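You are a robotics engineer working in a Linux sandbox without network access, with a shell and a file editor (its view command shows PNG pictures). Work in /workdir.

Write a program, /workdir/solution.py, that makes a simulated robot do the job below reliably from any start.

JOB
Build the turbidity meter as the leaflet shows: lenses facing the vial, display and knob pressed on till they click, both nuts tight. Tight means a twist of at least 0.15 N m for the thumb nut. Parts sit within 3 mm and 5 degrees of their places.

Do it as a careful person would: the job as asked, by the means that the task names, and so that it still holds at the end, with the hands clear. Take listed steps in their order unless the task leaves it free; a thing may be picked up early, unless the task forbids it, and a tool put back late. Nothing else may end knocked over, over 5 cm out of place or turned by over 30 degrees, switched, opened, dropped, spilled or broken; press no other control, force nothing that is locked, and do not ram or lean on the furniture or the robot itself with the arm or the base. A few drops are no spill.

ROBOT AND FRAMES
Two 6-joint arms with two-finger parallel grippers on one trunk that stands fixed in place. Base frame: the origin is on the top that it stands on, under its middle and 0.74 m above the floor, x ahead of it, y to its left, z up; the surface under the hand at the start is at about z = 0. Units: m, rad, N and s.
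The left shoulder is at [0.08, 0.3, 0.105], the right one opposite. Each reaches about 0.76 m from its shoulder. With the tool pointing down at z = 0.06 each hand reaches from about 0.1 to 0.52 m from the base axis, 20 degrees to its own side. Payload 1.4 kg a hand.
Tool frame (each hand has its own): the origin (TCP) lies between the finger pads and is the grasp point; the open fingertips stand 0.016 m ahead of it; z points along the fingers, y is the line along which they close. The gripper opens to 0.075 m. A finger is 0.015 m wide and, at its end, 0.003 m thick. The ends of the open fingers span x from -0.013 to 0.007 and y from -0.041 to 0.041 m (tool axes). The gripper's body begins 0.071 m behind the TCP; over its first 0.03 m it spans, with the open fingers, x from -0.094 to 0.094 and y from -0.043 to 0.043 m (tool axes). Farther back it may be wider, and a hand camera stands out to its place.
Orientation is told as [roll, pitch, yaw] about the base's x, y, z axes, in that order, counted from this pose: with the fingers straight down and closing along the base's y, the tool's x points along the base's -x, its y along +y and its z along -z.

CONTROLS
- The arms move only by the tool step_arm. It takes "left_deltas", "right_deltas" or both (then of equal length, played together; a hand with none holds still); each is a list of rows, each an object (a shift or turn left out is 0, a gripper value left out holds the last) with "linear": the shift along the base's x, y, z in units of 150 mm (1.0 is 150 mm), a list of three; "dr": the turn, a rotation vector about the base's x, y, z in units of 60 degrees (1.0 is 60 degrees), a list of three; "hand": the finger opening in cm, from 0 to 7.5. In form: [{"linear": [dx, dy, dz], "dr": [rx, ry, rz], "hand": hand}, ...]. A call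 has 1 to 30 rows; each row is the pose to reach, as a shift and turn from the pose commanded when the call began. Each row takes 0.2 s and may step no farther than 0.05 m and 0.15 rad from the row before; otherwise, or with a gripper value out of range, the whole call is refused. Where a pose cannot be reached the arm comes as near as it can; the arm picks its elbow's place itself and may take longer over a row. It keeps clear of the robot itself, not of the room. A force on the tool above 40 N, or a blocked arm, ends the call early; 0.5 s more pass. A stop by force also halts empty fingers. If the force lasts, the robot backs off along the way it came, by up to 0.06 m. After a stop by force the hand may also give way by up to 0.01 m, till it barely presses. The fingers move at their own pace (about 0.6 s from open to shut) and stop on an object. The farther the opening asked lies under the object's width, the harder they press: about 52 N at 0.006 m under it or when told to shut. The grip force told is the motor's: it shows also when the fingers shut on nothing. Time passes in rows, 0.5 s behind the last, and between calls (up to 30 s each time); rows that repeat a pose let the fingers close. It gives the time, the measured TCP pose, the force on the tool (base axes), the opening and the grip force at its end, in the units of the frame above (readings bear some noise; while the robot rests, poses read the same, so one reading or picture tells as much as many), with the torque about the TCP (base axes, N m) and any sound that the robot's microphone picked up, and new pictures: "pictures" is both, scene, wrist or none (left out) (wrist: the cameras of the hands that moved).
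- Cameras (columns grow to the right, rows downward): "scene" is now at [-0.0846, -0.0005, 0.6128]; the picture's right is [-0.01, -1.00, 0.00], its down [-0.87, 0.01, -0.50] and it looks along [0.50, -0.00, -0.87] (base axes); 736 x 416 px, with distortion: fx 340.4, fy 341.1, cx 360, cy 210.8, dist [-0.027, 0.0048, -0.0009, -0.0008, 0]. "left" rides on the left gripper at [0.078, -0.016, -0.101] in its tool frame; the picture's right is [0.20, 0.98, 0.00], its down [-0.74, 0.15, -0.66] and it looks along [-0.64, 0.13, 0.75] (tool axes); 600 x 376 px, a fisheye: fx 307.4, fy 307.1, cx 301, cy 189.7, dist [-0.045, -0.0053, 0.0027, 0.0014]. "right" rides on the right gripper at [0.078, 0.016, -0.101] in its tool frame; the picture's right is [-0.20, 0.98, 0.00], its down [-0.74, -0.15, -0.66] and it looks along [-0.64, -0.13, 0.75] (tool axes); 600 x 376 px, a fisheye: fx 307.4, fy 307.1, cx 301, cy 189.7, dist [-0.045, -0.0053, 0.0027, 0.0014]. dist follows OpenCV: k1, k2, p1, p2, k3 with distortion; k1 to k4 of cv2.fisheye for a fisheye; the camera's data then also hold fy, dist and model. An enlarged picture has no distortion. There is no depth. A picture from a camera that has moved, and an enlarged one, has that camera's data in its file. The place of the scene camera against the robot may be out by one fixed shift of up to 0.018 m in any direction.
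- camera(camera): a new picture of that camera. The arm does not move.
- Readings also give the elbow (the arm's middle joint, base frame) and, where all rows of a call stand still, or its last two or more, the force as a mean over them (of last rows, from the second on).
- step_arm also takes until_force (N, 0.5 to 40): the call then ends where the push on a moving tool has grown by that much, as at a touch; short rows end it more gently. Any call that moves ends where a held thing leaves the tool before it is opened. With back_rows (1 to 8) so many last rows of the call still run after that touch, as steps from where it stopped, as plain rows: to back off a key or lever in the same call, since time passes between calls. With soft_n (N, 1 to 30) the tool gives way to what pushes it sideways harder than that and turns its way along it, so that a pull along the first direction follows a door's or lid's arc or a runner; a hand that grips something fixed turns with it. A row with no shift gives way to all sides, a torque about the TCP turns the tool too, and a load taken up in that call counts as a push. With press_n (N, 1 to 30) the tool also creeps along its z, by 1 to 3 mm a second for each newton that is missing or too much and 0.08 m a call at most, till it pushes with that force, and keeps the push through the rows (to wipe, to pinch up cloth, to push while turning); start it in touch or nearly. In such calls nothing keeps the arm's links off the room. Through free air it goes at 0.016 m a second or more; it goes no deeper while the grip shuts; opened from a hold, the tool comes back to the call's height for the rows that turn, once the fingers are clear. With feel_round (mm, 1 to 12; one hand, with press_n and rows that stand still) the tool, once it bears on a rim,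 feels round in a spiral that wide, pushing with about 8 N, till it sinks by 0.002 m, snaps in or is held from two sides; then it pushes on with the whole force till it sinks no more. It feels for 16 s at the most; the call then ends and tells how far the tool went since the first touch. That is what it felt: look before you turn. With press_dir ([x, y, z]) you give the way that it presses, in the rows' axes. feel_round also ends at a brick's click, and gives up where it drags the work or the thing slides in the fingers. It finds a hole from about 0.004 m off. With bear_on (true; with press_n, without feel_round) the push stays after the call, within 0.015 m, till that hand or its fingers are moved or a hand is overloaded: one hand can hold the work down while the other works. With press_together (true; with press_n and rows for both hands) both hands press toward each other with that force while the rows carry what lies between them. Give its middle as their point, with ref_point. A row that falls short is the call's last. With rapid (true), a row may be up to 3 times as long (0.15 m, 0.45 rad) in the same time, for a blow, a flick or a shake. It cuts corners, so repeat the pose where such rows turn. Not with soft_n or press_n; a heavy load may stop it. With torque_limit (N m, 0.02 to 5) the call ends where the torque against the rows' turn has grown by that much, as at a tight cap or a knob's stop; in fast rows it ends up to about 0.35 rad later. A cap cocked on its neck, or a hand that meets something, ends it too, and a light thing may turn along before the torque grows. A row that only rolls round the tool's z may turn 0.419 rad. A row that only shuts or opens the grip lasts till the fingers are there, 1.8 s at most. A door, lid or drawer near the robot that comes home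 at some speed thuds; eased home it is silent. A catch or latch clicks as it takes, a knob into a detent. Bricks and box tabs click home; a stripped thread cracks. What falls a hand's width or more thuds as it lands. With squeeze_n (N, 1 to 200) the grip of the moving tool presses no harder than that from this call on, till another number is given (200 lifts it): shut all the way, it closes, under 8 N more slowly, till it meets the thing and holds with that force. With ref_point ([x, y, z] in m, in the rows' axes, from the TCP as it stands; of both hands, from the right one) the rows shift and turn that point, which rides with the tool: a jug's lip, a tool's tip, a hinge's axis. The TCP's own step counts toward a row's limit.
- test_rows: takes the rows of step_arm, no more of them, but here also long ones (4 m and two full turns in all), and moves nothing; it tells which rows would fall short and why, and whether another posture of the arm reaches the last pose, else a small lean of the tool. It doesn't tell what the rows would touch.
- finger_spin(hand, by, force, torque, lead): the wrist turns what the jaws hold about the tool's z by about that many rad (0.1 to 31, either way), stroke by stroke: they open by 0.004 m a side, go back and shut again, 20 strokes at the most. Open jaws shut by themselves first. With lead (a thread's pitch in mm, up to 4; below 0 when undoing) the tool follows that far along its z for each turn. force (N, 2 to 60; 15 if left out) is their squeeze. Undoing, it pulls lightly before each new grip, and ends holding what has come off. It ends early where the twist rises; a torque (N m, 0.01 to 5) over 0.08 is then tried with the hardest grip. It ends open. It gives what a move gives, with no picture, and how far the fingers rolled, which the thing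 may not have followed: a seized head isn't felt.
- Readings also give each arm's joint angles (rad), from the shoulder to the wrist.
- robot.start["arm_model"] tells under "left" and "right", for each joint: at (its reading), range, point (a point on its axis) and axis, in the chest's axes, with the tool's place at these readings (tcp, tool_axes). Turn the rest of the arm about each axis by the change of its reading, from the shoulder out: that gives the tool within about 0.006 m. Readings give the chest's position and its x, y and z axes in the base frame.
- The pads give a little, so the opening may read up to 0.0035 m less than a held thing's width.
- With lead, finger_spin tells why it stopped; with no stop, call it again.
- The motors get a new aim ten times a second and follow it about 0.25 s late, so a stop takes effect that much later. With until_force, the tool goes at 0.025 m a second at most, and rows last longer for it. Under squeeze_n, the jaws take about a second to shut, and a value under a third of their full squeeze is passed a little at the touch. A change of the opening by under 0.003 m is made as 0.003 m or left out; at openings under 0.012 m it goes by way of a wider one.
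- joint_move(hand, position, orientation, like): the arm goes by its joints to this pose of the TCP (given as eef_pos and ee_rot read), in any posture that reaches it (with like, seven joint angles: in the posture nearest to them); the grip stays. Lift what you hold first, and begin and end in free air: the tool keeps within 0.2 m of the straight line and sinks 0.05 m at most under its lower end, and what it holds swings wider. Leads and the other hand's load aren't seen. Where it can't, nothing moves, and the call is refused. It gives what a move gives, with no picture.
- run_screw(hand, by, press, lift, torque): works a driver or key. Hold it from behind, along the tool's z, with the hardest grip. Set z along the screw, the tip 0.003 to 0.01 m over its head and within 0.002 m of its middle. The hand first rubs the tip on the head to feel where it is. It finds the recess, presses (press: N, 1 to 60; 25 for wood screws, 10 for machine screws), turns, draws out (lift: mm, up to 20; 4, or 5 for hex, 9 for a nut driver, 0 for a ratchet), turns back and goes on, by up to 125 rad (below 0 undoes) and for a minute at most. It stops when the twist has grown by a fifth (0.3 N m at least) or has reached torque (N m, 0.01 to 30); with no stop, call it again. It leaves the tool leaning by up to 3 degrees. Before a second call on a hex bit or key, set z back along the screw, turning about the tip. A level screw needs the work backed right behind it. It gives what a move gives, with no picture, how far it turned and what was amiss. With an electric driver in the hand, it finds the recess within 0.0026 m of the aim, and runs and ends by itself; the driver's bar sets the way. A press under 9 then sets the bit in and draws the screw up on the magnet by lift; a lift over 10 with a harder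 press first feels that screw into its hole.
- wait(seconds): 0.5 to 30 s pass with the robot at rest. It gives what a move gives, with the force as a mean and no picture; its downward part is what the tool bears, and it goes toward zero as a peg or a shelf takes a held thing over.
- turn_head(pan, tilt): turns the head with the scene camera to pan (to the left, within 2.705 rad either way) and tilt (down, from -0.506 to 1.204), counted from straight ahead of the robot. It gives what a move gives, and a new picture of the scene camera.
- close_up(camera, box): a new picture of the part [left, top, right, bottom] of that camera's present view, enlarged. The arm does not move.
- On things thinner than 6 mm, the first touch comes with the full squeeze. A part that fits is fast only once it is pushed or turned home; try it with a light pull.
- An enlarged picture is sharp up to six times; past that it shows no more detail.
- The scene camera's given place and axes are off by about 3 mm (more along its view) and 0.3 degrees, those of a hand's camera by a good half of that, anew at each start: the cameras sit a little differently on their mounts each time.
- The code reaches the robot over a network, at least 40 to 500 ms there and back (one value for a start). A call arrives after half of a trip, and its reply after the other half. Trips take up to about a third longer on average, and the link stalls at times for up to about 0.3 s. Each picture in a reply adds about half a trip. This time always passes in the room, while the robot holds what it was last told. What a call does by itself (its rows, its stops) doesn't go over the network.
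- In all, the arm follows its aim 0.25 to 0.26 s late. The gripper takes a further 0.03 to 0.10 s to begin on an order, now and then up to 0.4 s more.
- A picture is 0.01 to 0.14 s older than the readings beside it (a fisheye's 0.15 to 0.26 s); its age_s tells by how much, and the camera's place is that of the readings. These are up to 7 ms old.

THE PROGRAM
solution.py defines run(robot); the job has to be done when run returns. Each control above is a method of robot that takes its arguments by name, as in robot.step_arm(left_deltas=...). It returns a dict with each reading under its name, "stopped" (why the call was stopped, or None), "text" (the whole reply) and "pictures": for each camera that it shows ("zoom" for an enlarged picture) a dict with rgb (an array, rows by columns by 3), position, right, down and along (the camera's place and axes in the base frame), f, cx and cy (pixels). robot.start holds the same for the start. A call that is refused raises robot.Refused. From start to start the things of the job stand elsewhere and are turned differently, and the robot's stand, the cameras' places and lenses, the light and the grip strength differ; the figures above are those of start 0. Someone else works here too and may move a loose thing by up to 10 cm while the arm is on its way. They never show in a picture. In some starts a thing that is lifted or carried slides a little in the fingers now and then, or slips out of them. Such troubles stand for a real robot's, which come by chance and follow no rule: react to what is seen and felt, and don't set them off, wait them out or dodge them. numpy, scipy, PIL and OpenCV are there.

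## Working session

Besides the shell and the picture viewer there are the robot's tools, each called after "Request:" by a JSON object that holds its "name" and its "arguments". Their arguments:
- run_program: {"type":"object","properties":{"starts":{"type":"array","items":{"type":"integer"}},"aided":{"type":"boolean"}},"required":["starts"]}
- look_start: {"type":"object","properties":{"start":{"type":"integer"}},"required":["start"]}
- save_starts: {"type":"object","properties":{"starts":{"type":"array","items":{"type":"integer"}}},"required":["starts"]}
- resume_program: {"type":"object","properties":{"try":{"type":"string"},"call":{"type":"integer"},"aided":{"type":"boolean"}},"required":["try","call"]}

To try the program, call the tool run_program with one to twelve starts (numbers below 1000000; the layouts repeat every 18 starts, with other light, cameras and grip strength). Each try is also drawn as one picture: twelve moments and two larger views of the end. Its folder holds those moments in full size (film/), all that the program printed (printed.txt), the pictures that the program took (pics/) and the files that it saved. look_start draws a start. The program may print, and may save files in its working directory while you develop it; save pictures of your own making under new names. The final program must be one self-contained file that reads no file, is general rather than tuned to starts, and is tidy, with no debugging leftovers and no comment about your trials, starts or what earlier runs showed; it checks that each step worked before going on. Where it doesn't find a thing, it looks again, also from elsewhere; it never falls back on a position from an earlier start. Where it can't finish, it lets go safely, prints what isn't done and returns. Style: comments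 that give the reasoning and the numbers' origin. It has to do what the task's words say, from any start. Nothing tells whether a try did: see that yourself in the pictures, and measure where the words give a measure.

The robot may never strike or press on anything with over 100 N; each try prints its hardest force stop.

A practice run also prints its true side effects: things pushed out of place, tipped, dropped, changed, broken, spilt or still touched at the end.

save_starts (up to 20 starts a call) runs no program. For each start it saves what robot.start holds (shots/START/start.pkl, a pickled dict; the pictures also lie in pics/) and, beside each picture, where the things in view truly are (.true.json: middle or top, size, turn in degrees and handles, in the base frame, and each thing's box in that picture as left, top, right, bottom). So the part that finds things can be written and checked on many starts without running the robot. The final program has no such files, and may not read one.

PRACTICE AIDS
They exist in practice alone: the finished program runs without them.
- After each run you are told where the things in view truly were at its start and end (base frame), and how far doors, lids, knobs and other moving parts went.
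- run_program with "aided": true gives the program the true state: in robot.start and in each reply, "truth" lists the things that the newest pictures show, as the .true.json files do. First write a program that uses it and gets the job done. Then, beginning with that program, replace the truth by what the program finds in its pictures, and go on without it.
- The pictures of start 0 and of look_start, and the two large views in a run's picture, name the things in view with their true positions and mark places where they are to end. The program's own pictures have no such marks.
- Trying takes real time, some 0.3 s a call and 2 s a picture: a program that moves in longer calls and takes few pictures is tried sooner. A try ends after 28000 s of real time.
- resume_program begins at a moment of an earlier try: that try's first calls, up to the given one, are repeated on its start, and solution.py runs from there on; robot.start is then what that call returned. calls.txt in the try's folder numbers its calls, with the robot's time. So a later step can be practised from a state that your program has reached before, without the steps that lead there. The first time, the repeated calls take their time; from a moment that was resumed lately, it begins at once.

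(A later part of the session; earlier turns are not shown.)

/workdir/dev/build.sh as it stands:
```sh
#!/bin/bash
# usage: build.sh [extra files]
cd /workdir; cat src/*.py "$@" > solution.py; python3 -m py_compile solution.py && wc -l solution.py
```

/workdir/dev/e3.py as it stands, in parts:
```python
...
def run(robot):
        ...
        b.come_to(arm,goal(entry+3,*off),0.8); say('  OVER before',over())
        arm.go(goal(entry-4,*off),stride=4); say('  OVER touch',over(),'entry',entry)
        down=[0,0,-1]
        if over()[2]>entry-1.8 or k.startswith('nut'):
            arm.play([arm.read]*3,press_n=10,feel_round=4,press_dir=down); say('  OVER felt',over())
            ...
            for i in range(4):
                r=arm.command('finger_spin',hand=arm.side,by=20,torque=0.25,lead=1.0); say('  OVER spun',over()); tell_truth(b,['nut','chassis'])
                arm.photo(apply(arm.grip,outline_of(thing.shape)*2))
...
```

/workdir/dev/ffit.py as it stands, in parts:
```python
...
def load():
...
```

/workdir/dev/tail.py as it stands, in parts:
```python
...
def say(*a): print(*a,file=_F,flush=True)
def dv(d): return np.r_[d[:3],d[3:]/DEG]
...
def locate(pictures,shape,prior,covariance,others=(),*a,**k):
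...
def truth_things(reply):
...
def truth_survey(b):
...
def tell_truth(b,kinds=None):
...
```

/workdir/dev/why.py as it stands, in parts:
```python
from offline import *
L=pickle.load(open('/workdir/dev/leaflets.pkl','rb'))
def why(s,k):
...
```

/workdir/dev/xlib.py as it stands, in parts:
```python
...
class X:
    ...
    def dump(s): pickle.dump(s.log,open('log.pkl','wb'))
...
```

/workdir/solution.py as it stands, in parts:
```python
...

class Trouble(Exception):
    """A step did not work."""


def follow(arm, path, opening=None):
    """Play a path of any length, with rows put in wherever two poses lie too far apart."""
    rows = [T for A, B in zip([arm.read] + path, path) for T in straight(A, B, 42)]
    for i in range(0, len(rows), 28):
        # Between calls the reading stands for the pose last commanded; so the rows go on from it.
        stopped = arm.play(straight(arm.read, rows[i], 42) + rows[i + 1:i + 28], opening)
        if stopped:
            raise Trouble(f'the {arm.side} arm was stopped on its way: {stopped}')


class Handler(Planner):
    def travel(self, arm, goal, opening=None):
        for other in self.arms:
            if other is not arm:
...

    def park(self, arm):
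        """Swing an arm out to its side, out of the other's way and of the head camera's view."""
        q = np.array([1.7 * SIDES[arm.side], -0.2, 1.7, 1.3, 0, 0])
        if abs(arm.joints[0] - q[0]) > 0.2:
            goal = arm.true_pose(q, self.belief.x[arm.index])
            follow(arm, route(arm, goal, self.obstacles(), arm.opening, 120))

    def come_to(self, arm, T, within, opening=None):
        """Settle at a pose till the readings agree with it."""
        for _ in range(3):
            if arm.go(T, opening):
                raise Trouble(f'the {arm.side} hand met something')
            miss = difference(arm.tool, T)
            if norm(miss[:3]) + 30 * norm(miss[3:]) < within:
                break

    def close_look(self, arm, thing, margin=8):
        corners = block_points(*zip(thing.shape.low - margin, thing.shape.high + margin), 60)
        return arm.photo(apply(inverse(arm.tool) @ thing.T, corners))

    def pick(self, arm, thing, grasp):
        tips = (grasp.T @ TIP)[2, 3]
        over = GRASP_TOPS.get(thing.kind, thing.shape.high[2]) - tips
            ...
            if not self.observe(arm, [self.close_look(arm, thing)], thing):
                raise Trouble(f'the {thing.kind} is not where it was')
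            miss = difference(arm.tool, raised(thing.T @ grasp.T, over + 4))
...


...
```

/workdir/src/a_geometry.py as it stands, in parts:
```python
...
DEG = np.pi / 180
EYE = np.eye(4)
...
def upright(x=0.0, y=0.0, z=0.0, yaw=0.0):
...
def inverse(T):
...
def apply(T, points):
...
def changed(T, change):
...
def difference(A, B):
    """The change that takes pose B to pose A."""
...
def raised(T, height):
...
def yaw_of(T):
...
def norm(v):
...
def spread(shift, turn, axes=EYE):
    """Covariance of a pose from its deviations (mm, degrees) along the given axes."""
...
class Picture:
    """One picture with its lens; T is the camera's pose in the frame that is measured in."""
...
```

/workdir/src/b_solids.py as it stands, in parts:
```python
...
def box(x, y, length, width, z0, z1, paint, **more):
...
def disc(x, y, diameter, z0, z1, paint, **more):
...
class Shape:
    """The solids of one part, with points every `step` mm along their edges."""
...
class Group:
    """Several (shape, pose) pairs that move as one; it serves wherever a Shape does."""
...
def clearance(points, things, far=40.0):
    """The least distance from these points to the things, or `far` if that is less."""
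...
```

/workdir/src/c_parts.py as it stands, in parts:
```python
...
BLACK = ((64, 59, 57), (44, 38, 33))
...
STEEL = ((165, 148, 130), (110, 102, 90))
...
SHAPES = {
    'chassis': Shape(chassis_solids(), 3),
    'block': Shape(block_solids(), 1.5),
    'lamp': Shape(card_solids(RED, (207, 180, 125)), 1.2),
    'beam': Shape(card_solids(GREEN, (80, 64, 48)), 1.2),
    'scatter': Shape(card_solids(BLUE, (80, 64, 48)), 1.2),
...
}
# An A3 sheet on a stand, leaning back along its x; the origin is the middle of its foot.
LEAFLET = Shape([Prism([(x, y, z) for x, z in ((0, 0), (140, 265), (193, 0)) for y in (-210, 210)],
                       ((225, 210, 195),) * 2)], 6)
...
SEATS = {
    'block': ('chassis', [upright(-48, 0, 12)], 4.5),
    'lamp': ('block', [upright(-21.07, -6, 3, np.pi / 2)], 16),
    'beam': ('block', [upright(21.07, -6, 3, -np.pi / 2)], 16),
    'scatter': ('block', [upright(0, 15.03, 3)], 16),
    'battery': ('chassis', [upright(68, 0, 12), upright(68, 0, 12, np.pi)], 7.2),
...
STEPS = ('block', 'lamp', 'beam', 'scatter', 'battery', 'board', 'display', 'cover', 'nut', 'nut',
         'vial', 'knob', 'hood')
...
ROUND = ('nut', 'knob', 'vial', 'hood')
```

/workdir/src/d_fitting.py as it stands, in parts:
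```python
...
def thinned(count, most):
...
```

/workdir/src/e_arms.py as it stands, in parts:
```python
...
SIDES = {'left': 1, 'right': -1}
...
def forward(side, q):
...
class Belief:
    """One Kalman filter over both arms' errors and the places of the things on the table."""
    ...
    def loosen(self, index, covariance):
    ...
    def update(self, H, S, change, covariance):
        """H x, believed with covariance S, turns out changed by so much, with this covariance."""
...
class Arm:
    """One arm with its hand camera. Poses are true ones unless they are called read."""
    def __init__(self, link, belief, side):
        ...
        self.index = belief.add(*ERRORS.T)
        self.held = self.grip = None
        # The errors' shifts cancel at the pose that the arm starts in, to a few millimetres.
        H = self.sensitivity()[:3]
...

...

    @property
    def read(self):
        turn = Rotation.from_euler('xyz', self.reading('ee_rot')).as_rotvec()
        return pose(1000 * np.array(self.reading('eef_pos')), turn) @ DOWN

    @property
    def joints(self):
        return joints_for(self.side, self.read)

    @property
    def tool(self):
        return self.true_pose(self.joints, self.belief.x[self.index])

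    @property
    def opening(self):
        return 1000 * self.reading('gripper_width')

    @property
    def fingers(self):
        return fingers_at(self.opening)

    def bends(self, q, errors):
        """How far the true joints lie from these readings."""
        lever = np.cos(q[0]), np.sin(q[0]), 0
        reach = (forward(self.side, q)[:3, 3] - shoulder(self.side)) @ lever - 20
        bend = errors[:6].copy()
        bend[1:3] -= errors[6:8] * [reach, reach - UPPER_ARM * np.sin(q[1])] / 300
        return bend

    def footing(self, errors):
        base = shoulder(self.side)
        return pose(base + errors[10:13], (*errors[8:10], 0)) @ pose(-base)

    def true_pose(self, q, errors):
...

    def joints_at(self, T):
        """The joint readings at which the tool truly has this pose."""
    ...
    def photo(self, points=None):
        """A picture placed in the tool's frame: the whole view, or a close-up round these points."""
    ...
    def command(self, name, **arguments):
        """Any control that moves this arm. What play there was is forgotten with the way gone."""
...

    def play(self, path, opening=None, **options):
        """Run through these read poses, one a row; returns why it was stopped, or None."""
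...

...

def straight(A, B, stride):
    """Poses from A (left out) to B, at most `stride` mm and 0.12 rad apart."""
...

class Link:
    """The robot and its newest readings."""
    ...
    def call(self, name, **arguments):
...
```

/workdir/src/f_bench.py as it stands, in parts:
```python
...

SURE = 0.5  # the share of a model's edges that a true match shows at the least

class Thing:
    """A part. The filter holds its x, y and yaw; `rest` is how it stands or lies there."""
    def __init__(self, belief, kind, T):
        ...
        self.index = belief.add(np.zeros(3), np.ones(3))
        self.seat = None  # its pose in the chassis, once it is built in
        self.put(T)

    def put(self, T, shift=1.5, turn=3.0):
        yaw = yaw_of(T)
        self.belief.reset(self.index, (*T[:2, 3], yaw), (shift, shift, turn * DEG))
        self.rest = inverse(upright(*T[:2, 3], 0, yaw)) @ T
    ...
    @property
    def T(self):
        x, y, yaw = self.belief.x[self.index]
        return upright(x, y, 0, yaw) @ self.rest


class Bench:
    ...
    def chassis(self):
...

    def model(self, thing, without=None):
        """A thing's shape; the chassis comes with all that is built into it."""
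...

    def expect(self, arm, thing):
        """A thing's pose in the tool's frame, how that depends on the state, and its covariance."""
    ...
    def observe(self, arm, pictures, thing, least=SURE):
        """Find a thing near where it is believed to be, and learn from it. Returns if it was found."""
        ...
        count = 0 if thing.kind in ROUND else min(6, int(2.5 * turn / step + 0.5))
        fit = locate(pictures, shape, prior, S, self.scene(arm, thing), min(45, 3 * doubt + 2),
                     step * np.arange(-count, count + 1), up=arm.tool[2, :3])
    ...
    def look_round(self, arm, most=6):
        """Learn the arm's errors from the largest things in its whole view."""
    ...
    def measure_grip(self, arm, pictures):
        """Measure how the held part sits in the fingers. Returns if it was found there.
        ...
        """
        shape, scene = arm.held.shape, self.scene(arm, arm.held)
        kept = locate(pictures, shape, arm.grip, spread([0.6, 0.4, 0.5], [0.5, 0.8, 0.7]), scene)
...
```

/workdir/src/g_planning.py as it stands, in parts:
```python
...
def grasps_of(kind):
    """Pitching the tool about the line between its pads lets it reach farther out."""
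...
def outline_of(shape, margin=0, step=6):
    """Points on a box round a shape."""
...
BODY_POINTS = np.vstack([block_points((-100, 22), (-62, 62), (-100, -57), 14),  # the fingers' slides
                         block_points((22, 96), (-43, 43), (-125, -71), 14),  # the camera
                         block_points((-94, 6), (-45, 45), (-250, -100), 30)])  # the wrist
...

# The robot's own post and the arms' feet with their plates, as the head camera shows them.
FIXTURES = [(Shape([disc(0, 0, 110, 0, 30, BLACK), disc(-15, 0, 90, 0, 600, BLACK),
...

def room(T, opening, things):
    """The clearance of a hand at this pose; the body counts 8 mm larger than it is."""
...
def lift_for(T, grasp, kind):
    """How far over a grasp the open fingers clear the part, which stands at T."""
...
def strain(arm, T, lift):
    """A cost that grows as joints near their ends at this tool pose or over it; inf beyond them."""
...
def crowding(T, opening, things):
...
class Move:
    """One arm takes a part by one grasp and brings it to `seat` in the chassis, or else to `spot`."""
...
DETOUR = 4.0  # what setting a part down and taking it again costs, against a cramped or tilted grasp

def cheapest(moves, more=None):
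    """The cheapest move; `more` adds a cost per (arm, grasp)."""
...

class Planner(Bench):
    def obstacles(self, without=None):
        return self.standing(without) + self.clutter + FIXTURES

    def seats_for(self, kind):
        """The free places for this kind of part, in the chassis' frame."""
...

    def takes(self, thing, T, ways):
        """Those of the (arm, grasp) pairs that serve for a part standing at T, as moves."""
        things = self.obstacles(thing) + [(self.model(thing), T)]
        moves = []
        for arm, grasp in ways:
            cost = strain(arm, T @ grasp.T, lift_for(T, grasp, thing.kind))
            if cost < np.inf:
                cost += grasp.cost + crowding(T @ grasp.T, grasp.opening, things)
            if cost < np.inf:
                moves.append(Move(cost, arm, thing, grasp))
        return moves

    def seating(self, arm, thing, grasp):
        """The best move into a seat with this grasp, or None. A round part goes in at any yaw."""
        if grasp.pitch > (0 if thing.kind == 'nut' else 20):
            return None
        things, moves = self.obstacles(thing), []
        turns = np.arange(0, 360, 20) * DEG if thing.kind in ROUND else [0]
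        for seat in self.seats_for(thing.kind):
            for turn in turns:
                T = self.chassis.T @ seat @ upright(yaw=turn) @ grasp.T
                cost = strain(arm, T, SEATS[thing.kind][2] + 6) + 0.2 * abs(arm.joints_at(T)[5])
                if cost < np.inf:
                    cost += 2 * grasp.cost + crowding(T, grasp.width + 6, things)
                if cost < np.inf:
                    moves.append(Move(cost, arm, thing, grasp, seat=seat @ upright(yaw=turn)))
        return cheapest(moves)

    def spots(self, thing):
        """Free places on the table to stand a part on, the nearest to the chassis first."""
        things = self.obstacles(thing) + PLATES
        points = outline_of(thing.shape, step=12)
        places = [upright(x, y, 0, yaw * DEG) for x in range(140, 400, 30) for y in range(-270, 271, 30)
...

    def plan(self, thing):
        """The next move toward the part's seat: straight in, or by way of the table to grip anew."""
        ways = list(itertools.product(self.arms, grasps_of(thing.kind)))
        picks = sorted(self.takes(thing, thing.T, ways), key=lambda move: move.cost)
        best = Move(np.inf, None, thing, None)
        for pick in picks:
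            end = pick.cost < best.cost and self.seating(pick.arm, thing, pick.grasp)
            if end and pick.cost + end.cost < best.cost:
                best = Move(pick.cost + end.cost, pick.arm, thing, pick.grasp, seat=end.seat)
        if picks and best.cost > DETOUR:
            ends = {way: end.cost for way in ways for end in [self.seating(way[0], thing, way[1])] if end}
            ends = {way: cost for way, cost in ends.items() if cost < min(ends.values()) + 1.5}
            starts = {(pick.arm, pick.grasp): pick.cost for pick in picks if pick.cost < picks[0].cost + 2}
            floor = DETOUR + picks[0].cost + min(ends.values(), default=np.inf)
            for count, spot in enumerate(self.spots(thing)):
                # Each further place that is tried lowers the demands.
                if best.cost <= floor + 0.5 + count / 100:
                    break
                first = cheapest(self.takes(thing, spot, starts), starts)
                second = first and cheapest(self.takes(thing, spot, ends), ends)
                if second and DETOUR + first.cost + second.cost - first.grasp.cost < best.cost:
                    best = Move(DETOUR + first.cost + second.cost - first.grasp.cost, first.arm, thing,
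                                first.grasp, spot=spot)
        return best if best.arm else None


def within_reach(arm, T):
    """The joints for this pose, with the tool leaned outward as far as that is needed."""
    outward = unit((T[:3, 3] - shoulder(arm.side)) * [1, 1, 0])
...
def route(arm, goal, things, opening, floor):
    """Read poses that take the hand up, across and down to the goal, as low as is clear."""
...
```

View /tmp/s.png

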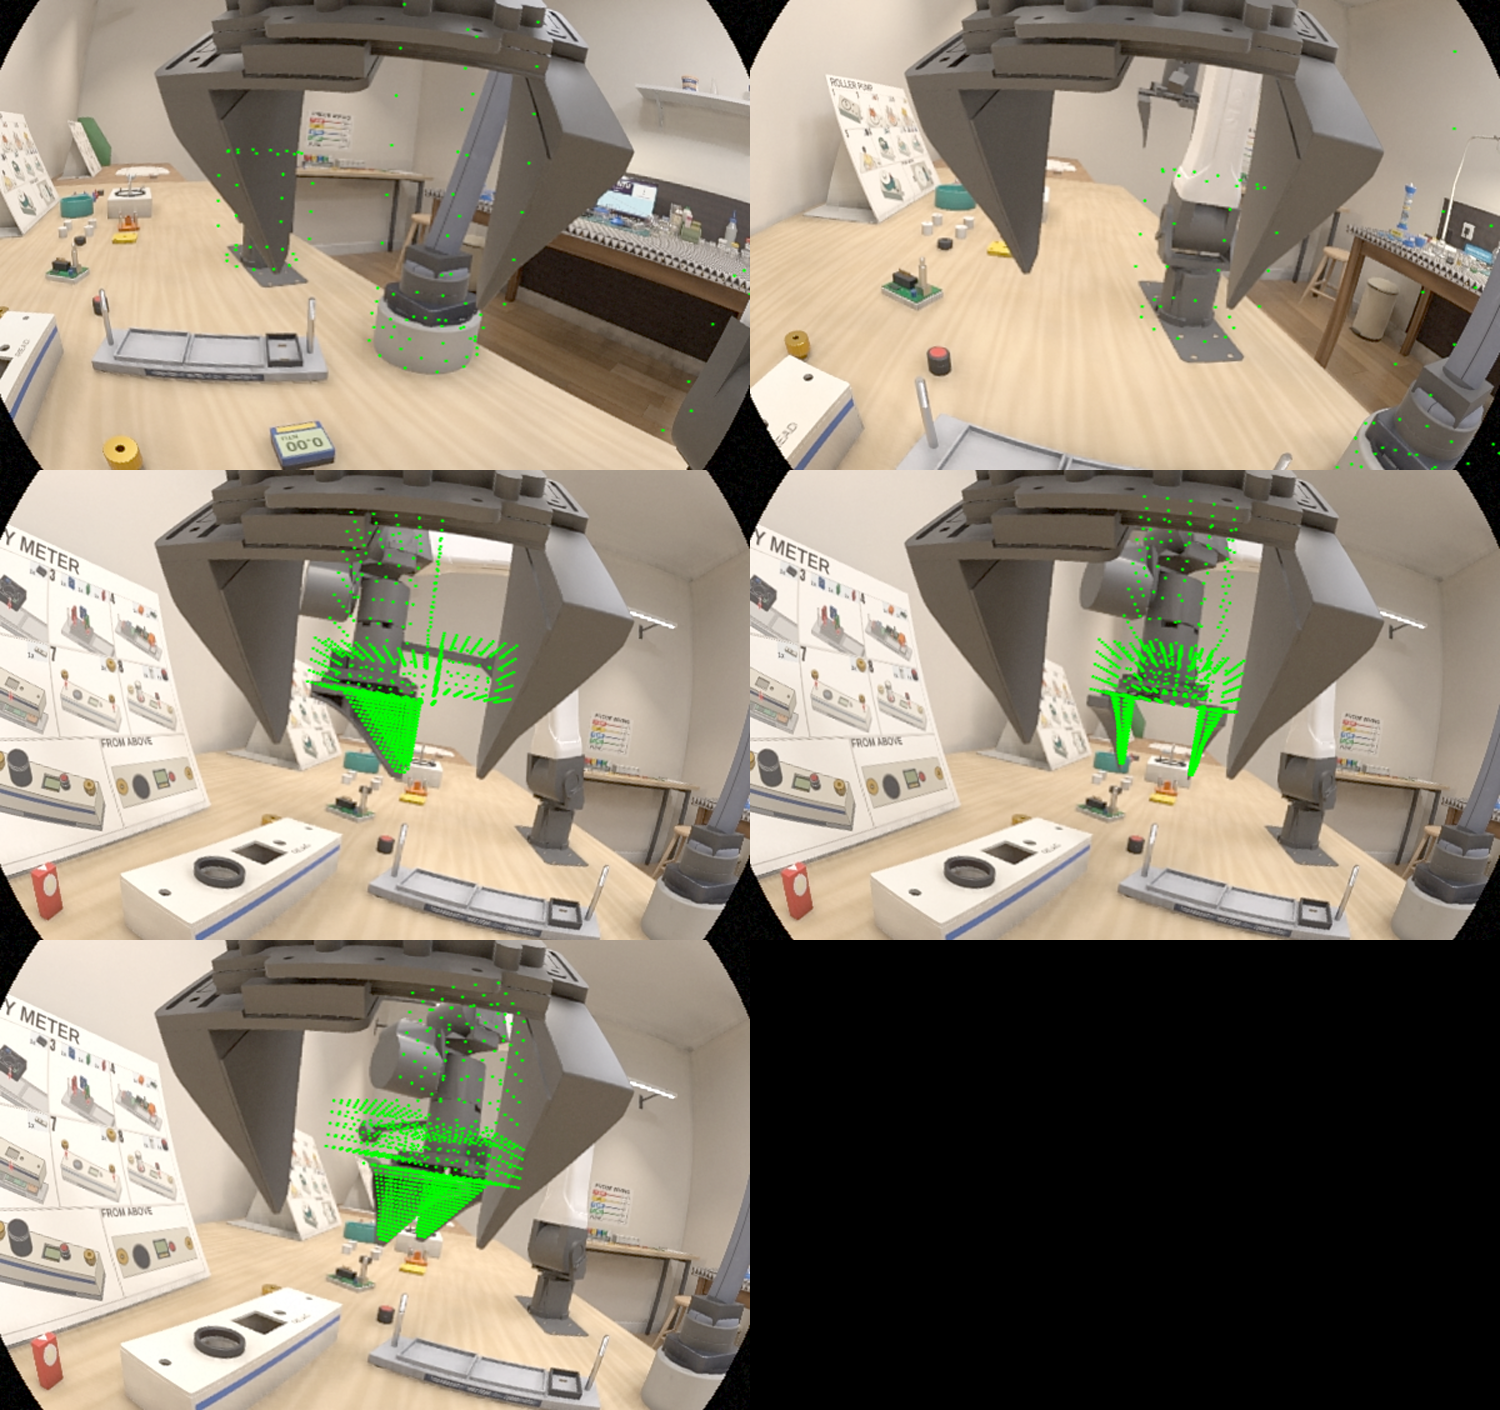

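```bash
cd /workdir && python3 - <<'E'
p='src/f_bench.py'; s=open(p).read()
s=s.replace('''        self.seat = None  # its pose in the chassis, once it is built in
''','''        self.chassis = self.seat = None  # once it is built in: in what, and its pose there
''')
s=s.replace('''    def put(self, T, shift=1.5, turn=3.0):
        yaw = yaw_of(T)
''','''    def put(self, T, shift=1.5, turn=3.0):
        yaw, self.seat = yaw_of(T), None
''')
s=s.replace('''    def T(self):
        x, y, yaw''','''    def T(self):
        if self.seat is not None:
            return self.chassis.T @ self.seat
        x, y, yaw''')
i=s.index("    def model(self"); j=s.index("    def expect(")
s=s[:i]+'''    @property
    def built(self):
        return [thing for thing in self.things if thing.seat is not None]

    def members(self, thing):
        """The chassis comes with all that is built into it."""
        return [thing] + (self.built if thing is self.chassis else [])

    def model(self, thing):
        if thing is not self.chassis:
            return thing.shape
        covered = any(part.kind == 'cover' for part in self.built)
        return Group([(thing.shape, EYE)] + [(part.shape, part.seat) for part in self.built
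                                             if not (covered and part.kind in HIDDEN)])

    def standing(self, without=()):
        return [(thing.shape, thing.T) for thing in self.loose + self.built if thing not in without]

    def scene(self, arm, without=()):
        """What this arm's camera may see, in the tool's frame."""
        back = inverse(arm.tool)
        things = [(shape, back @ T) for shape, T in self.standing(without)] + [(arm.fingers, EYE)]
        if arm.held not in (None, *without):
            things.append((arm.held.shape, arm.grip))
        return things

'''+s[j:]
s=s.replace("self.scene(arm, thing), min(45","self.scene(arm, self.members(thing)), min(45")
s=s.replace("self.scene(arm, arm.held)","self.scene(arm, [arm.held])")
s=s.replace("SURE = 0.5 ","HIDDEN = ('block', 'lamp', 'beam', 'scatter', 'battery')  # under the cover\nSURE = 0.5 ")
open(p,'w').write(s)

p='src/c_parts.py'; s=open(p).read()
s=s.replace("# An A3 sheet","PIN = Shape([disc(0, 0, 6, -16, 0, STEEL, fillet=1.1)], 0.6)  # the end of a stud or of the knob's shaft\n# An A3 sheet")
open(p,'w').write(s)

p='src/g_planning.py'; s=open(p).read()
i=s.index("# The robot's own post"); j=s.index("def room(")
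s=s[:i]+'''# The head's mast and the arms' feet with their plates, as a hand camera shows them.
FIXTURES = [(Shape([disc(0, 0, 110, 0, 55, BLACK), disc(0, 0, 84, 0, 105, BLACK), disc(-10, 0, 60, 0, 600, BLACK),
                    *(disc(60, y, 84, 0, 150, BLACK) for y in (-300, 300))], 50), EYE)]
PLATES = [(Shape([box(60, y, 76, 204, 0, 2, BLACK) for y in (-300, 300)], 50), EYE)]


'''+s[j:]
s=s.replace("return self.standing(without) + self.clutter + FIXTURES","return self.standing(self.members(without) if without else ()) + self.clutter + FIXTURES")
s=s.replace('''    def seats_for(self, kind):''','''    def park(self, arm):
        """Swing an arm out to its side, out of the other's way and of the head camera's view."""
        q = np.array([1.7 * SIDES[arm.side], -0.2, 1.7, 1.3, 0, 0])
        if abs(arm.joints[0] - q[0]) > 0.2:
            goal = arm.true_pose(q, self.belief.x[arm.index])
            follow(arm, route(arm, goal, self.obstacles(), arm.opening, 120))

    def give_way(self, arm):
        for other in self.arms:
            if other is not arm:
                self.park(other)

    def allowed(self, arm, T):
        """The robot keeps its own margin round its body; within 50 mm of that, it is asked."""
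        if clearance(apply(T, BODY_POINTS), FIXTURES, 50) >= 50:
            return True
        self.give_way(arm)
        path = route(arm, T, [], 0, T[2, 3] + 30)
        rows = arm.rows([path[i] for i in thinned(len(path), 8)])
        return 'last pose' not in self.link.call('test_rows', **{f'{arm.side}_deltas': rows})['text']

    def seats_for(self, kind):''')
i=s.index("    def takes(self"); j=s.index("    def spots(")
s=s[:i]+'''    def takes(self, thing, T, ways):
        """Moves for those of the ways {(arm, grasp): cost} that serve for a part at T, cheapest first."""
        things = self.obstacles(thing) + [(self.model(thing), T)]
        moves = []
        for (arm, grasp), cost in ways.items():
            cost += strain(arm, T @ grasp.T, lift_for(T, grasp, thing.kind))
            if cost < np.inf:
                cost += crowding(T @ grasp.T, grasp.opening, things)
            if cost < np.inf:
                moves.append(Move(cost, arm, thing, grasp))
        moves.sort(key=lambda move: move.cost)
        return (move for move in moves if self.allowed(move.arm, T @ move.grasp.T))

    def seating(self, arm, thing, grasp):
        """The best move into a seat with this grasp, or None. A round part goes in at any yaw."""
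        if grasp.pitch > (0 if thing.kind == 'nut' else 20):
            return None
        things, moves = self.obstacles(thing), []
        turns = np.arange(0, 360, 20) * DEG if thing.kind in ROUND else [0]
        for seat in (place @ upright(yaw=turn) for place in self.seats_for(thing.kind) for turn in turns):
            T = self.chassis.T @ seat @ grasp.T
            cost = strain(arm, T, SEATS[thing.kind][2] + 6) + 0.2 * abs(arm.joints_at(T)[5])
            if cost < np.inf:
                cost += 2 * grasp.cost + crowding(T, grasp.width + 6, things)
            if cost < np.inf:
                moves.append(Move(cost, arm, thing, grasp, seat=seat))
        moves.sort(key=lambda move: move.cost)
        return next((move for move in moves if self.allowed(arm, self.chassis.T @ move.seat @ grasp.T)), None)

'''+s[j:]
i=s.index("    def plan(self"); j=s.index("def within_reach")
s=s[:i]+'''    def plan(self, thing):
        """The next move toward the part's seat: straight in, or by way of the table to grip anew."""
        ways = {(arm, grasp): grasp.cost for arm in self.arms for grasp in grasps_of(thing.kind)}
        best, starts = Move(np.inf, None, thing, None), {}
        for pick in self.takes(thing, thing.T, ways):
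            if pick.cost >= best.cost:
                break
            if pick.cost < min(starts.values(), default=np.inf) + 2:
                starts[pick.arm, pick.grasp] = pick.cost
            end = self.seating(pick.arm, thing, pick.grasp)
            if end and pick.cost + end.cost < best.cost:
                best = Move(pick.cost + end.cost, pick.arm, thing, pick.grasp, seat=end.seat)
        if starts and best.cost > DETOUR + min(starts.values()):
            ends = {(arm, grasp): end.cost for arm, grasp in ways for end in [self.seating(arm, thing, grasp)] if end}
            ends = {way: cost for way, cost in ends.items() if cost < min(ends.values()) + 1.5}
            floor = DETOUR + min(starts.values()) + min(ends.values(), default=np.inf)
            for count, spot in enumerate(self.spots(thing)):
                # Each further place that is tried lowers the demands.
                if best.cost <= floor + 0.5 + count / 100:
                    break
                first = next(self.takes(thing, spot, starts), None)
                second = first and next(self.takes(thing, spot, ends), None)
                if second and DETOUR + first.cost + second.cost < best.cost:
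                    best = Move(DETOUR + first.cost + second.cost, first.arm, thing, first.grasp, spot=spot)
        return best if best.arm else None


'''+s[j:]
i=s.index("def cheapest("); j=s.index("class Planner")
s=s[:i]+s[j:]
s=s.replace("things = self.obstacles(thing) + PLATES\n        points = outline_of(thing.shape, step=12)","things = self.obstacles(thing) + PLATES\n        points = outline_of(thing.shape, step=12)")
s+='''

class Trouble(Exception):
    """A step did not work."""


def follow(arm, path, opening=None):
    """Play a path of any length, with rows put in wherever two poses lie too far apart."""
    rows = [T for A, B in zip([arm.read] + path, path) for T in straight(A, B, 42)]
    while rows:
        # A call's rows count from where the last call ended.
        rows = straight(arm.read, rows[0], 42) + rows[1:]
        stopped = arm.play(rows[:30], opening)
        if stopped:
            raise Trouble(f'the {arm.side} arm was stopped on its way: {stopped}')
        rows = rows[30:]
'''
open(p,'w').write(s)

p='src/e_arms.py'; s=open(p).read()
i=s.index("    def play(self"); j=s.index("def straight(")
s=s[:i]+'''    @property
    def origin(self):
        """The pose that a call's rows count from. In free air the reading stands for it, which
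        makes up for sag; but a hand that bears on something lags behind the pose that it aims at."""
        return self.read if self.aim is None else self.aim

    def rows(self, path, opening=None):
        steps = [difference(T, self.origin) for T in path]
        hand = {} if opening is None else {'hand': float(opening) / 10}
        return [{'linear': (step[:3] / 150).tolist(), 'dr': (step[3:] / (60 * DEG)).tolist(), **hand}
                for step in steps]

    def play(self, path, opening=None, bearing=False, **options):
        """Run through these read poses, one a row; returns why it was stopped, or None."""
        reply = self.command('step_arm', **{f'{self.side}_deltas': self.rows(path, opening)}, **options)
        self.aim = path[-1] if bearing and not reply['stopped'] else None
        return reply['stopped']

    def go(self, *poses, stride=12, **options):
        """Short straight moves through these poses, with a pause at each."""
        path = [self.origin]
        for T in poses:
            path += straight(path[-1], forward(self.side, self.joints_at(T)), stride)
            path += path[-1:]
        return self.play(path[1:], **options)

    def set_fingers(self, opening, **options):
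        return self.play([self.origin], opening, bearing=self.aim is not None, **options)


'''+s[j:]
s=s.replace("self.held = self.grip = None\n","self.held = self.grip = self.aim = None\n")
open(p,'w').write(s)
E
sed -i 's/rows = \[T for A, B in zip(\[arm.read\] + path, path)/rows = [T for A, B in zip([arm.origin] + path, path)/; s/rows = straight(arm.read, rows\[0\], 42) + rows\[1:\]/rows = straight(arm.origin, rows[0], 42) + rows[1:]/' src/g_planning.py
cat > src/h_handling.py <<'E'


# ----------------------------------------------------------------------------
# Picking up and setting down.
# ----------------------------------------------------------------------------

def apart(A, B):
    """How far two tool poses lie apart; a turn counts as it shows 30 mm from the grasp point."""
    miss = difference(A, B)
    return norm(miss[:3]) + 30 * norm(miss[3:])


class Handler(Planner):
    def travel(self, arm, goal, opening=None):
        self.give_way(arm)
        width = max(arm.opening, opening or 0)
        follow(arm, route(arm, goal, self.obstacles(), width, 0 if arm.held else 95), opening)

    def come_to(self, arm, T, within):
        """Settle at a pose till the readings agree with it."""
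        for _ in range(3):
            if arm.go(T):
                raise Trouble(f'the {arm.side} hand was stopped')
            if apart(arm.tool, T) < within:
                break

    def close_look(self, arm, thing):
        return arm.photo(apply(inverse(arm.tool) @ thing.T, outline_of(thing.shape, 8, 60)))

    def pick(self, move):
        arm, thing, grasp = move.arm, move.thing, move.grasp
        lift = lift_for(thing.T, grasp, thing.kind)
        self.travel(arm, raised(thing.T @ grasp.T, lift + 18), grasp.opening)
        thing.loosen(1.5, 2)
        self.look_round(arm)
        for _ in range(3):
            self.come_to(arm, raised(thing.T @ grasp.T, lift), 1.2)
            if not self.observe(arm, [self.close_look(arm, thing)], thing):
                raise Trouble(f'the {thing.kind} is not where it was')
            if apart(arm.tool, raised(thing.T @ grasp.T, lift)) < 2:
                break
        arm.go(thing.T @ grasp.T, stride=8)
        arm.set_fingers(0, squeeze_n=30 if thing.kind == 'vial' else 200)
        arm.held, arm.grip = thing, inverse(arm.tool) @ thing.T
        if thing.kind in ROUND or abs(grasp.T[1, 3]) < 1:
            arm.grip[1, 3] = inverse(grasp.T)[1, 3]
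        arm.go(raised(arm.tool, 10))
        self.check_grip(arm, arm.photo(apply(arm.grip, outline_of(thing.shape, 8, 60))))

    def check_grip(self, arm, picture):
        if not self.measure_grip(arm, [picture]):
            raise Trouble(f'the {arm.held.kind} is not in the hand')

    def let_go(self, arm, width):
        arm.set_fingers(min(75, width + 6))
        arm.held = None

    def set_down(self, move):
        arm, thing = move.arm, move.thing
        self.travel(arm, raised(move.spot, 12) @ inverse(arm.grip))
        self.look_round(arm)
        self.check_grip(arm, arm.photo(apply(arm.grip, outline_of(thing.shape, 8, 60))))
        self.come_to(arm, raised(move.spot, 5) @ inverse(arm.grip), 1.5)
        arm.go(raised(move.spot, -2) @ inverse(arm.grip), stride=4, bearing=True)
        T = arm.tool @ arm.grip
        self.let_go(arm, move.grasp.width)
        thing.put(upright(*T[:2, 3], 0, yaw_of(T)))
        arm.go(raised(arm.tool, lift_for(thing.T, move.grasp, thing.kind)))
        if not self.observe(arm, [self.close_look(arm, thing)], thing):
            raise Trouble(f'the {thing.kind} does not stand where it was put')
E
cat > src/i_building.py <<'E'


# ----------------------------------------------------------------------------
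# Building a part in.
# ----------------------------------------------------------------------------

# Where to aim, try after try: at the measured place first, then on two rings round it.
AIMS = [(0, 0)] * 2 + [(r * np.cos(a), r * np.sin(a)) for r, count in ((0.8, 4), (1.5, 6))
                       for a in np.arange(count) * 2 * np.pi / count]


class Builder(Handler):
    def aim(self, move, height, aside=(0, 0)):
        """The tool's pose with the held part that far over its seat."""
        return self.chassis.T @ upright(*aside, height) @ move.seat @ inverse(move.arm.grip)

    def offset(self, move):
        """How the held part lies from its seat."""
        return difference(inverse(self.chassis.T) @ move.arm.tool @ move.arm.grip, move.seat)

    def sight(self, move, whole=False):
        """Measure the chassis, the very feature that takes the part, and the part in the fingers."""
        arm, thing = move.arm, move.thing
        carrier, _, depth = SEATS[thing.kind]
        carrier = self.first(carrier)
        mouth = outline_of(thing.shape, 6, 60) * [1, 1, 0] + [0, 0, depth]
        points = np.vstack([apply(arm.grip, outline_of(thing.shape, 3, 60)),
                            apply(inverse(arm.tool) @ self.chassis.T @ move.seat, mouth)])
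        pictures = [arm.photo(), arm.photo(points)]
        if not self.observe(arm, pictures, self.chassis, 0.4):
            raise Trouble('the chassis is not where it was')
        guide, place = (PIN, raised(move.seat, depth)) if thing.kind in ('nut', 'knob') else (carrier.shape, carrier.seat)
        if place is not None:
            C = inverse(arm.tool) @ self.chassis.T
            fit = locate(pictures[1:], guide, C @ place, spread([0.6, 0.6, 0.3], [0.1, 0.1, 0.5], C),
                         self.scene(arm, [carrier]))
            if fit.quality > SURE and fit.count > 30:
                change = difference(inverse(C) @ fit.T, place) * [1, 1, 0, 0, 0, 1]
                move.seat = changed(place, change) @ inverse(place) @ move.seat
                if guide is not PIN:
                    carrier.seat = changed(place, change)
        self.check_grip(arm, pictures[1])

    def enter(self, move):
        """Dip the part at its seat till it goes in. The arm gives about 1 N for each mm that it is
        held up, so a miss is a light touch."""
        arm, depth = move.arm, SEATS[move.thing.kind][2]
        for count, aside in enumerate(AIMS):
            if count % 4 == 0:
                self.come_to(arm, self.aim(move, depth + 4), 1.2)
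                self.sight(move)
            arm.go(self.aim(move, depth + 2.5, aside), self.aim(move, depth - 5.5, aside), stride=4, bearing=True)
            say('  DIP', count, dv(self.offset(move)), 'depth', depth)
            if self.offset(move)[2] < depth - 3:
                return
        raise Trouble(f'the {move.thing.kind} does not go in')
E
cat > dev/e5.py <<'E'
import os
def checkpoint(b,step):
    b.link.call('wait',seconds=0.5)
    pickle.dump(dict(step=step,x=b.belief.x,P=b.belief.P,things=[(t.kind,t.index,t.rest,t.seat) for t in b.things],
      arms=[(a.lens.__dict__,a.index) for a in b.arms],n=_N[0],clutter=[T for _,T in b.clutter]),open(f'ck{step:02d}.pkl','wb')); say('CHECKPOINT',step,'call',_N[0])
def restore(robot,cls):
    d=pickle.load(open(open('/workdir/dev/resume.txt').read().strip(),'rb'))
    b=cls.__new__(cls); b.link=Link(robot); b.belief=Belief(); b.belief.x,b.belief.P=d['x'],d['P']; b.arms=[]; b.things=[]; b.clutter=[(LEAFLET,T) for T in d['clutter']]
    for side,(lens,index) in zip(SIDES,d['arms']):
        a=Arm.__new__(Arm); a.link,a.belief,a.side,a.index=b.link,b.belief,side,index; a.held=a.grip=a.aim=None
        a.lens=Picture.__new__(Picture); a.lens.__dict__.update(lens); b.arms.append(a)
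    for kind,index,rest,seat in d['things']:
        t=Thing.__new__(Thing); t.belief,t.kind,t.shape,t.index,t.rest,t.seat=b.belief,kind,SHAPES[kind],index,rest,seat; b.things.append(t)
    for t in b.things: t.chassis=b.first('chassis')
    _N[0]=d['n']; return b,d['step']
def truth_refind(b,thing):
    for arm in b.arms: b.park(arm)
    c=[upright(1000*t['centre'][0],1000*t['centre'][1],0,t['yaw']*DEG) for k,t in truth_things(b.link.call('camera',camera='scene')) if k==thing.kind]
    c=[T for T in c if all(norm(T[:2,3]-o.T[:2,3])>8 for o in b.things if o is not thing and o.kind==thing.kind)]
    say('REFIND',thing.kind,thing.T[:2,3],c[0][:2,3]); thing.put(c[0])
def fit_in(b,move):
    arm,thing=move.arm,move.thing; k=thing.kind; depth=SEATS[k][2]; b.chassis.loosen(1,0.5)
    off=lambda tag: say('  OVER',tag,dv(b.offset(move)))
    if k=='cover':
        side=1 if (inverse(b.chassis.T)@b.aim(move,0)@arm.lens.T)[1,3]<0 else -1
        b.travel(arm,b.aim(move,depth+8,(0,65*side))); b.sight(move); b.come_to(arm,b.aim(move,depth+6,(0,55*side)),1); b.sight(move)
        b.come_to(arm,b.aim(move,depth+5),1); off('above'); arm.go(b.aim(move,20),stride=6,bearing=True); off('on studs')
        for aside in AIMS:
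            arm.go(b.aim(move,19,aside),b.aim(move,10,aside),stride=4,bearing=True); off('dip')
            if b.offset(move)[2]<13: break
    else:
        b.travel(arm,b.aim(move,depth+14)); b.sight(move); off('above')
        if k=='nut':
            b.come_to(arm,b.aim(move,depth+4),1); b.sight(move)
            arm.go(b.aim(move,depth+2.5),b.aim(move,depth-5.5),stride=4,bearing=True); off('dip'); tell_truth(b,['nut'])
            arm.go(b.aim(move,depth-9),stride=4,bearing=True); off('dip2')
            arm.photo(apply(arm.grip,outline_of(thing.shape,12)))
            for i in range(6):
                r=arm.command('finger_spin',hand=arm.side,by=20,torque=0.25,lead=1.0); arm.aim=None; off('spun'); say(arm.joints); tell_truth(b,['nut','chassis'])
                arm.photo(apply(arm.grip,outline_of(thing.shape,12)))
                if 'tight' in r['text'] or 'twist' in r['text']: break
        else:
            try: b.enter(move)
            except Trouble:
                if k not in('knob','display'): raise
    if k!='nut':
        arm.go(b.aim(move,-2.5),stride=5,bearing=True); off('down')
        if k in('display','knob'):
            for n in (10,18,26,34):
                r=arm.go(b.aim(move,-n),stride=4,bearing=True); off(f'push {n}'); tell_truth(b,[k])
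                if 'click' in b.link.last['text'] or r: break
            arm.go(b.aim(move,-1),stride=8,bearing=True); off('eased')
        b.let_go(arm,move.grasp.width)
    arm.held=None; thing.chassis,thing.seat=b.chassis,move.seat
    arm.go(raised(arm.tool,lift_for(thing.T,move.grasp,'nut' if 0 else k)+(12 if k in('board','cover') else 0)+6)); b.chassis.loosen(1.5,1)
    b.observe(arm,[arm.photo()],b.chassis); C=inverse(arm.tool)@b.chassis.T
    f=locate([b.close_look(arm,thing)],thing.shape,C@thing.seat,spread([1,1,3],[2,2,2],C),b.scene(arm,[thing]),reach=4)
    say('   SEATED',k,dv(difference(inverse(C)@f.T,thing.seat)),round(f.quality,2)); tell_truth(b,[k])
def run(robot):
    if robot.start['t']>1: b,first=restore(robot,Builder)
    else:
        b=Builder(robot); truth_survey(b); first=0
        L=pickle.load(open('/workdir/dev/leaflets.pkl','rb')); b.clutter=[(LEAFLET,L[int(os.getcwd().split('start')[-1])%18])]
    for step in range(first,13):
        k=STEPS[step]; checkpoint(b,step)
        try:
            for attempt in range(5):
                move=min((m for m in map(b.plan,[t for t in b.loose if t.kind==k]) if m),key=lambda m:m.cost)
                say('=====',k,move.arm.side,'width',move.grasp.width,'pitch',move.grasp.pitch,'cost',round(move.cost,1),'spot' if move.seat is None else '')
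                try: b.pick(move)
                except Trouble as e:
                    if 'where it was' not in str(e): raise
                    truth_refind(b,move.thing); continue
                if move.seat is None: b.set_down(move); continue
                fit_in(b,move); break
        except Exception:
            say(traceback.format_exc()); break
    for arm in b.arms: b.park(arm)
    tell_truth(b)
E
dev/build.sh dev/tail.py dev/e5.py
```

```text
1518 solution.py
```

Request:
{"name": "run_program", "arguments": {"starts": [3,5,7,12], "aided": true}}

```text
start 3: the program ran to its end; ended at 91 s after 52 calls; force stops 0; side effects: met block is still touched; picture: runs/012_start3/film.png
truly, at the start (base frame, m): meter chassis middle [0.179, 0.036, 0.032], turned 85.0 degrees; optics block middle [0.246, 0.256, 0.01], turned 160.0 degrees; lamp card middle [0.466, 0.137, 0.017], turned -119.0 degrees; beam sensor card middle [0.29, 0.172, 0.017], turned -112.0 degrees; scatter sensor card middle [0.413, 0.302, 0.017], turned -83.0 degrees; main board middle [0.286, 0.066, 0.025], turned 60.0 degrees; battery pack middle [0.46, -0.257, 0.011], turned 38.0 degrees; meter cover middle [0.322, -0.264, 0.023], turned 49.0 degrees; measuring vial middle [0.38, 0.132, 0.031], turned -24.0 degrees; light hood middle [0.511, 0.314, 0.017], turned 117.0 degrees; display module middle [0.402, -0.02, 0.007], turned -145.0 degrees; thumb nut middle [0.328, -0.03, 0.009], turned -102.0 degrees; thumb nut middle [0.476, 0.177, 0.009], turned -167.0 degrees; reading knob middle [0.454, 0.02, 0.009], turned 136.0 degrees; knurled rotor nut middle [0.37, -0.455, 0.007], turned 90.0 degrees; rotor plate middle [0.28, -0.47, 0.004], turned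 -95.0 degrees
truly, at the end (base frame, m): meter chassis middle [0.179, 0.036, 0.032], turned 85.0 degrees; optics block middle [0.036, 0.534, 0.174], turned -81.0 degrees; lamp card middle [0.466, 0.137, 0.017], turned -119.0 degrees; beam sensor card middle [0.29, 0.172, 0.017], turned -112.0 degrees; scatter sensor card middle [0.413, 0.302, 0.017], turned -83.0 degrees; main board middle [0.286, 0.066, 0.025], turned 60.0 degrees; battery pack middle [0.46, -0.257, 0.011], turned 38.0 degrees; meter cover middle [0.322, -0.264, 0.023], turned 49.0 degrees; measuring vial middle [0.38, 0.132, 0.031], turned -24.0 degrees; light hood middle [0.511, 0.314, 0.017], turned 117.0 degrees; display module middle [0.402, -0.02, 0.007], turned -145.0 degrees; thumb nut middle [0.328, -0.03, 0.009], turned -102.0 degrees; thumb nut middle [0.476, 0.177, 0.009], turned -167.0 degrees; reading knob middle [0.454, 0.02, 0.009], turned 136.0 degrees; pump rotor middle [0.275, -0.56, 0.016], turned -84.0 degrees; rotor plate middle [0.28, -0.47, 0.004], turned -95.0 degrees

start 5: the program ran to its end; ended at 1332 s after 738 calls; force stops 0; side effects: none; picture: runs/012_start5/film.png
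truly, at the start (base frame, m): meter chassis middle [0.192, 0.017, 0.032], turned -169.0 degrees; optics block middle [0.188, 0.254, 0.01], turned 16.0 degrees; lamp card middle [0.378, 0.191, 0.017], turned -66.0 degrees; beam sensor card middle [0.44, 0.209, 0.017], turned -94.0 degrees; scatter sensor card middle [0.49, 0.191, 0.017], turned -70.0 degrees; main board middle [0.374, -0.236, 0.025], turned 177.0 degrees; battery pack middle [0.28, -0.338, 0.011], turned 142.0 degrees; meter cover middle [0.405, 0.05, 0.023], turned -90.0 degrees; measuring vial middle [0.144, 0.128, 0.031], turned -16.0 degrees; light hood middle [0.31, 0.247, 0.017], turned 106.0 degrees; display module middle [0.306, 0.154, 0.007], turned 15.0 degrees; thumb nut middle [0.342, -0.041, 0.009], turned 52.0 degrees; thumb nut middle [0.392, -0.141, 0.009], turned 19.0 degrees; reading knob middle [0.481, -0.037, 0.009], turned 174.0 degrees; knurled rotor nut middle [0.37, -0.455, 0.007], turned 90.0 degrees; rotor plate middle [0.28, -0.47, 0.004], turned -95.0 degrees
truly, at the end (base frame, m): meter chassis middle [0.194, 0.019, 0.032], turned -168.0 degrees; optics block middle [0.24, 0.028, 0.022], turned -168.0 degrees; main board middle [0.176, 0.015, 0.037], turned -168.0 degrees; meter cover middle [0.193, 0.019, 0.035], turned -168.0 degrees; measuring vial middle [0.144, 0.128, 0.031], turned -16.0 degrees; light hood middle [0.239, 0.035, 0.068], turned 70.0 degrees; display module middle [0.166, 0.072, 0.015], turned -155.0 degrees; thumb nut middle [0.105, 0.0, 0.066], turned -125.0 degrees; thumb nut middle [0.283, 0.037, 0.064], turned 49.0 degrees; reading knob middle [0.16, 0.025, 0.06], turned 163.0 degrees; pump rotor middle [0.275, -0.56, 0.016], turned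 -84.0 degrees; rotor plate middle [0.28, -0.47, 0.004], turned -95.0 degrees; nylon roller middle [0.36, -0.52, 0.009], turned -90.0 degrees; nylon roller middle [0.36, -0.58, 0.009], turned -90.0 degrees; knurled rotor nut middle [0.37, -0.455, 0.007], turned 90.0 degrees; nylon roller middle [0.42, -0.52, 0.009], turned -90.0 degrees

start 7: the program ran to its end; ended at 155 s after 122 calls; force stops 0; side effects: met through is still touched; picture: runs/012_start7/film.png
truly, at the start (base frame, m): meter chassis middle [0.299, 0.175, 0.032], turned -89.0 degrees; optics block middle [0.482, 0.443, 0.01], turned -107.0 degrees; lamp card middle [0.235, 0.316, 0.017], turned -50.0 degrees; beam sensor card middle [0.241, 0.262, 0.017], turned -91.0 degrees; scatter sensor card middle [0.274, 0.318, 0.017], turned -116.0 degrees; main board middle [0.377, -0.119, 0.025], turned 97.0 degrees; battery pack middle [0.476, 0.161, 0.011], turned 161.0 degrees; meter cover middle [0.405, 0.154, 0.023], turned -93.0 degrees; measuring vial middle [0.369, 0.464, 0.031], turned 134.0 degrees; light hood middle [0.446, 0.308, 0.017], turned 159.0 degrees; display module middle [0.197, 0.202, 0.007], turned 169.0 degrees; thumb nut middle [0.142, 0.038, 0.009], turned 146.0 degrees; thumb nut middle [0.226, 0.046, 0.009], turned 76.0 degrees; reading knob middle [0.333, 0.007, 0.009], turned -180.0 degrees; knurled rotor nut middle [0.37, -0.355, 0.007], turned 90.0 degrees; nylon roller middle [0.42, -0.42, 0.009], turned -90.0 degrees
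truly, at the end (base frame, m): meter chassis middle [0.299, 0.175, 0.032], turned -89.0 degrees; optics block middle [0.298, 0.223, 0.022], turned -89.0 degrees; lamp card middle [0.292, 0.244, 0.032], turned 1.0 degrees; beam sensor card middle [0.009, 0.556, 0.181], turned 3.0 degrees; scatter sensor card middle [0.274, 0.318, 0.017], turned -116.0 degrees; main board middle [0.377, -0.119, 0.025], turned 97.0 degrees; battery pack middle [0.476, 0.161, 0.011], turned 161.0 degrees; meter cover middle [0.405, 0.154, 0.023], turned -93.0 degrees; measuring vial middle [0.369, 0.464, 0.031], turned 134.0 degrees; light hood middle [0.446, 0.308, 0.017], turned 159.0 degrees; display module middle [0.197, 0.202, 0.007], turned 169.0 degrees; thumb nut middle [0.142, 0.038, 0.009], turned 146.0 degrees; thumb nut middle [0.226, 0.046, 0.009], turned 76.0 degrees; reading knob middle [0.333, 0.007, 0.009], turned -180.0 degrees; pump rotor middle [0.275, -0.46, 0.016], turned -84.0 degrees; rotor plate middle [0.28, -0.37, 0.004], turned -95.0 degrees

start 12: the program ran to its end; ended at 1647 s after 638 calls; force stops 0; side effects: met hood is still touched; picture: runs/012_start12/film.png
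truly, at the start (base frame, m): meter chassis middle [0.238, 0.07, 0.032], turned 17.0 degrees; optics block middle [0.177, -0.053, 0.01], turned 169.0 degrees; lamp card middle [0.41, 0.003, 0.017], turned -113.0 degrees; beam sensor card middle [0.405, 0.108, 0.017], turned -107.0 degrees; scatter sensor card middle [0.287, 0.186, 0.017], turned -58.0 degrees; main board middle [0.214, -0.245, 0.025], turned 64.0 degrees; battery pack middle [0.266, -0.09, 0.011], turned -179.0 degrees; meter cover middle [0.378, -0.17, 0.023], turned -85.0 degrees; measuring vial middle [0.224, 0.209, 0.031], turned 8.0 degrees; light hood middle [0.286, 0.295, 0.017], turned 158.0 degrees; display module middle [0.272, -0.389, 0.007], turned 164.0 degrees; thumb nut middle [0.467, -0.261, 0.009], turned 15.0 degrees; thumb nut middle [0.518, -0.281, 0.009], turned -147.0 degrees; reading knob middle [0.075, -0.052, 0.009], turned -145.0 degrees; knurled rotor nut middle [0.37, -0.555, 0.007], turned 90.0 degrees; meter leaflet middle [0.568, 0.032, 0.133], turned -91.0 degrees
truly, at the end (base frame, m): meter chassis middle [0.2, 0.045, 0.032], turned 20.0 degrees; optics block middle [0.155, 0.03, 0.022], turned 20.0 degrees; main board middle [0.218, 0.052, 0.037], turned 20.0 degrees; meter cover middle [0.201, 0.046, 0.035], turned 20.0 degrees; measuring vial middle [0.157, 0.023, 0.06], turned -116.0 degrees; light hood middle [0.032, 0.55, 0.182], turned 161.0 degrees; display module middle [0.211, 0.05, 0.047], turned 18.0 degrees; thumb nut middle [0.115, 0.014, 0.06], turned 102.0 degrees; thumb nut middle [0.286, 0.076, 0.063], turned 2.0 degrees; reading knob middle [0.236, 0.058, 0.061], turned -138.0 degrees; rotor plate middle [0.28, -0.57, 0.004], turned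 -95.0 degrees; pump rotor middle [0.275, -0.66, 0.016], turned -84.0 degrees; nylon roller middle [0.36, -0.62, 0.009], turned -90.0 degrees; knurled rotor nut middle [0.37, -0.555, 0.007], turned 90.0 degrees; nylon roller middle [0.36, -0.68, 0.009], turned -90.0 degrees; nylon roller middle [0.42, -0.62, 0.009], turned -90.0 degrees
```

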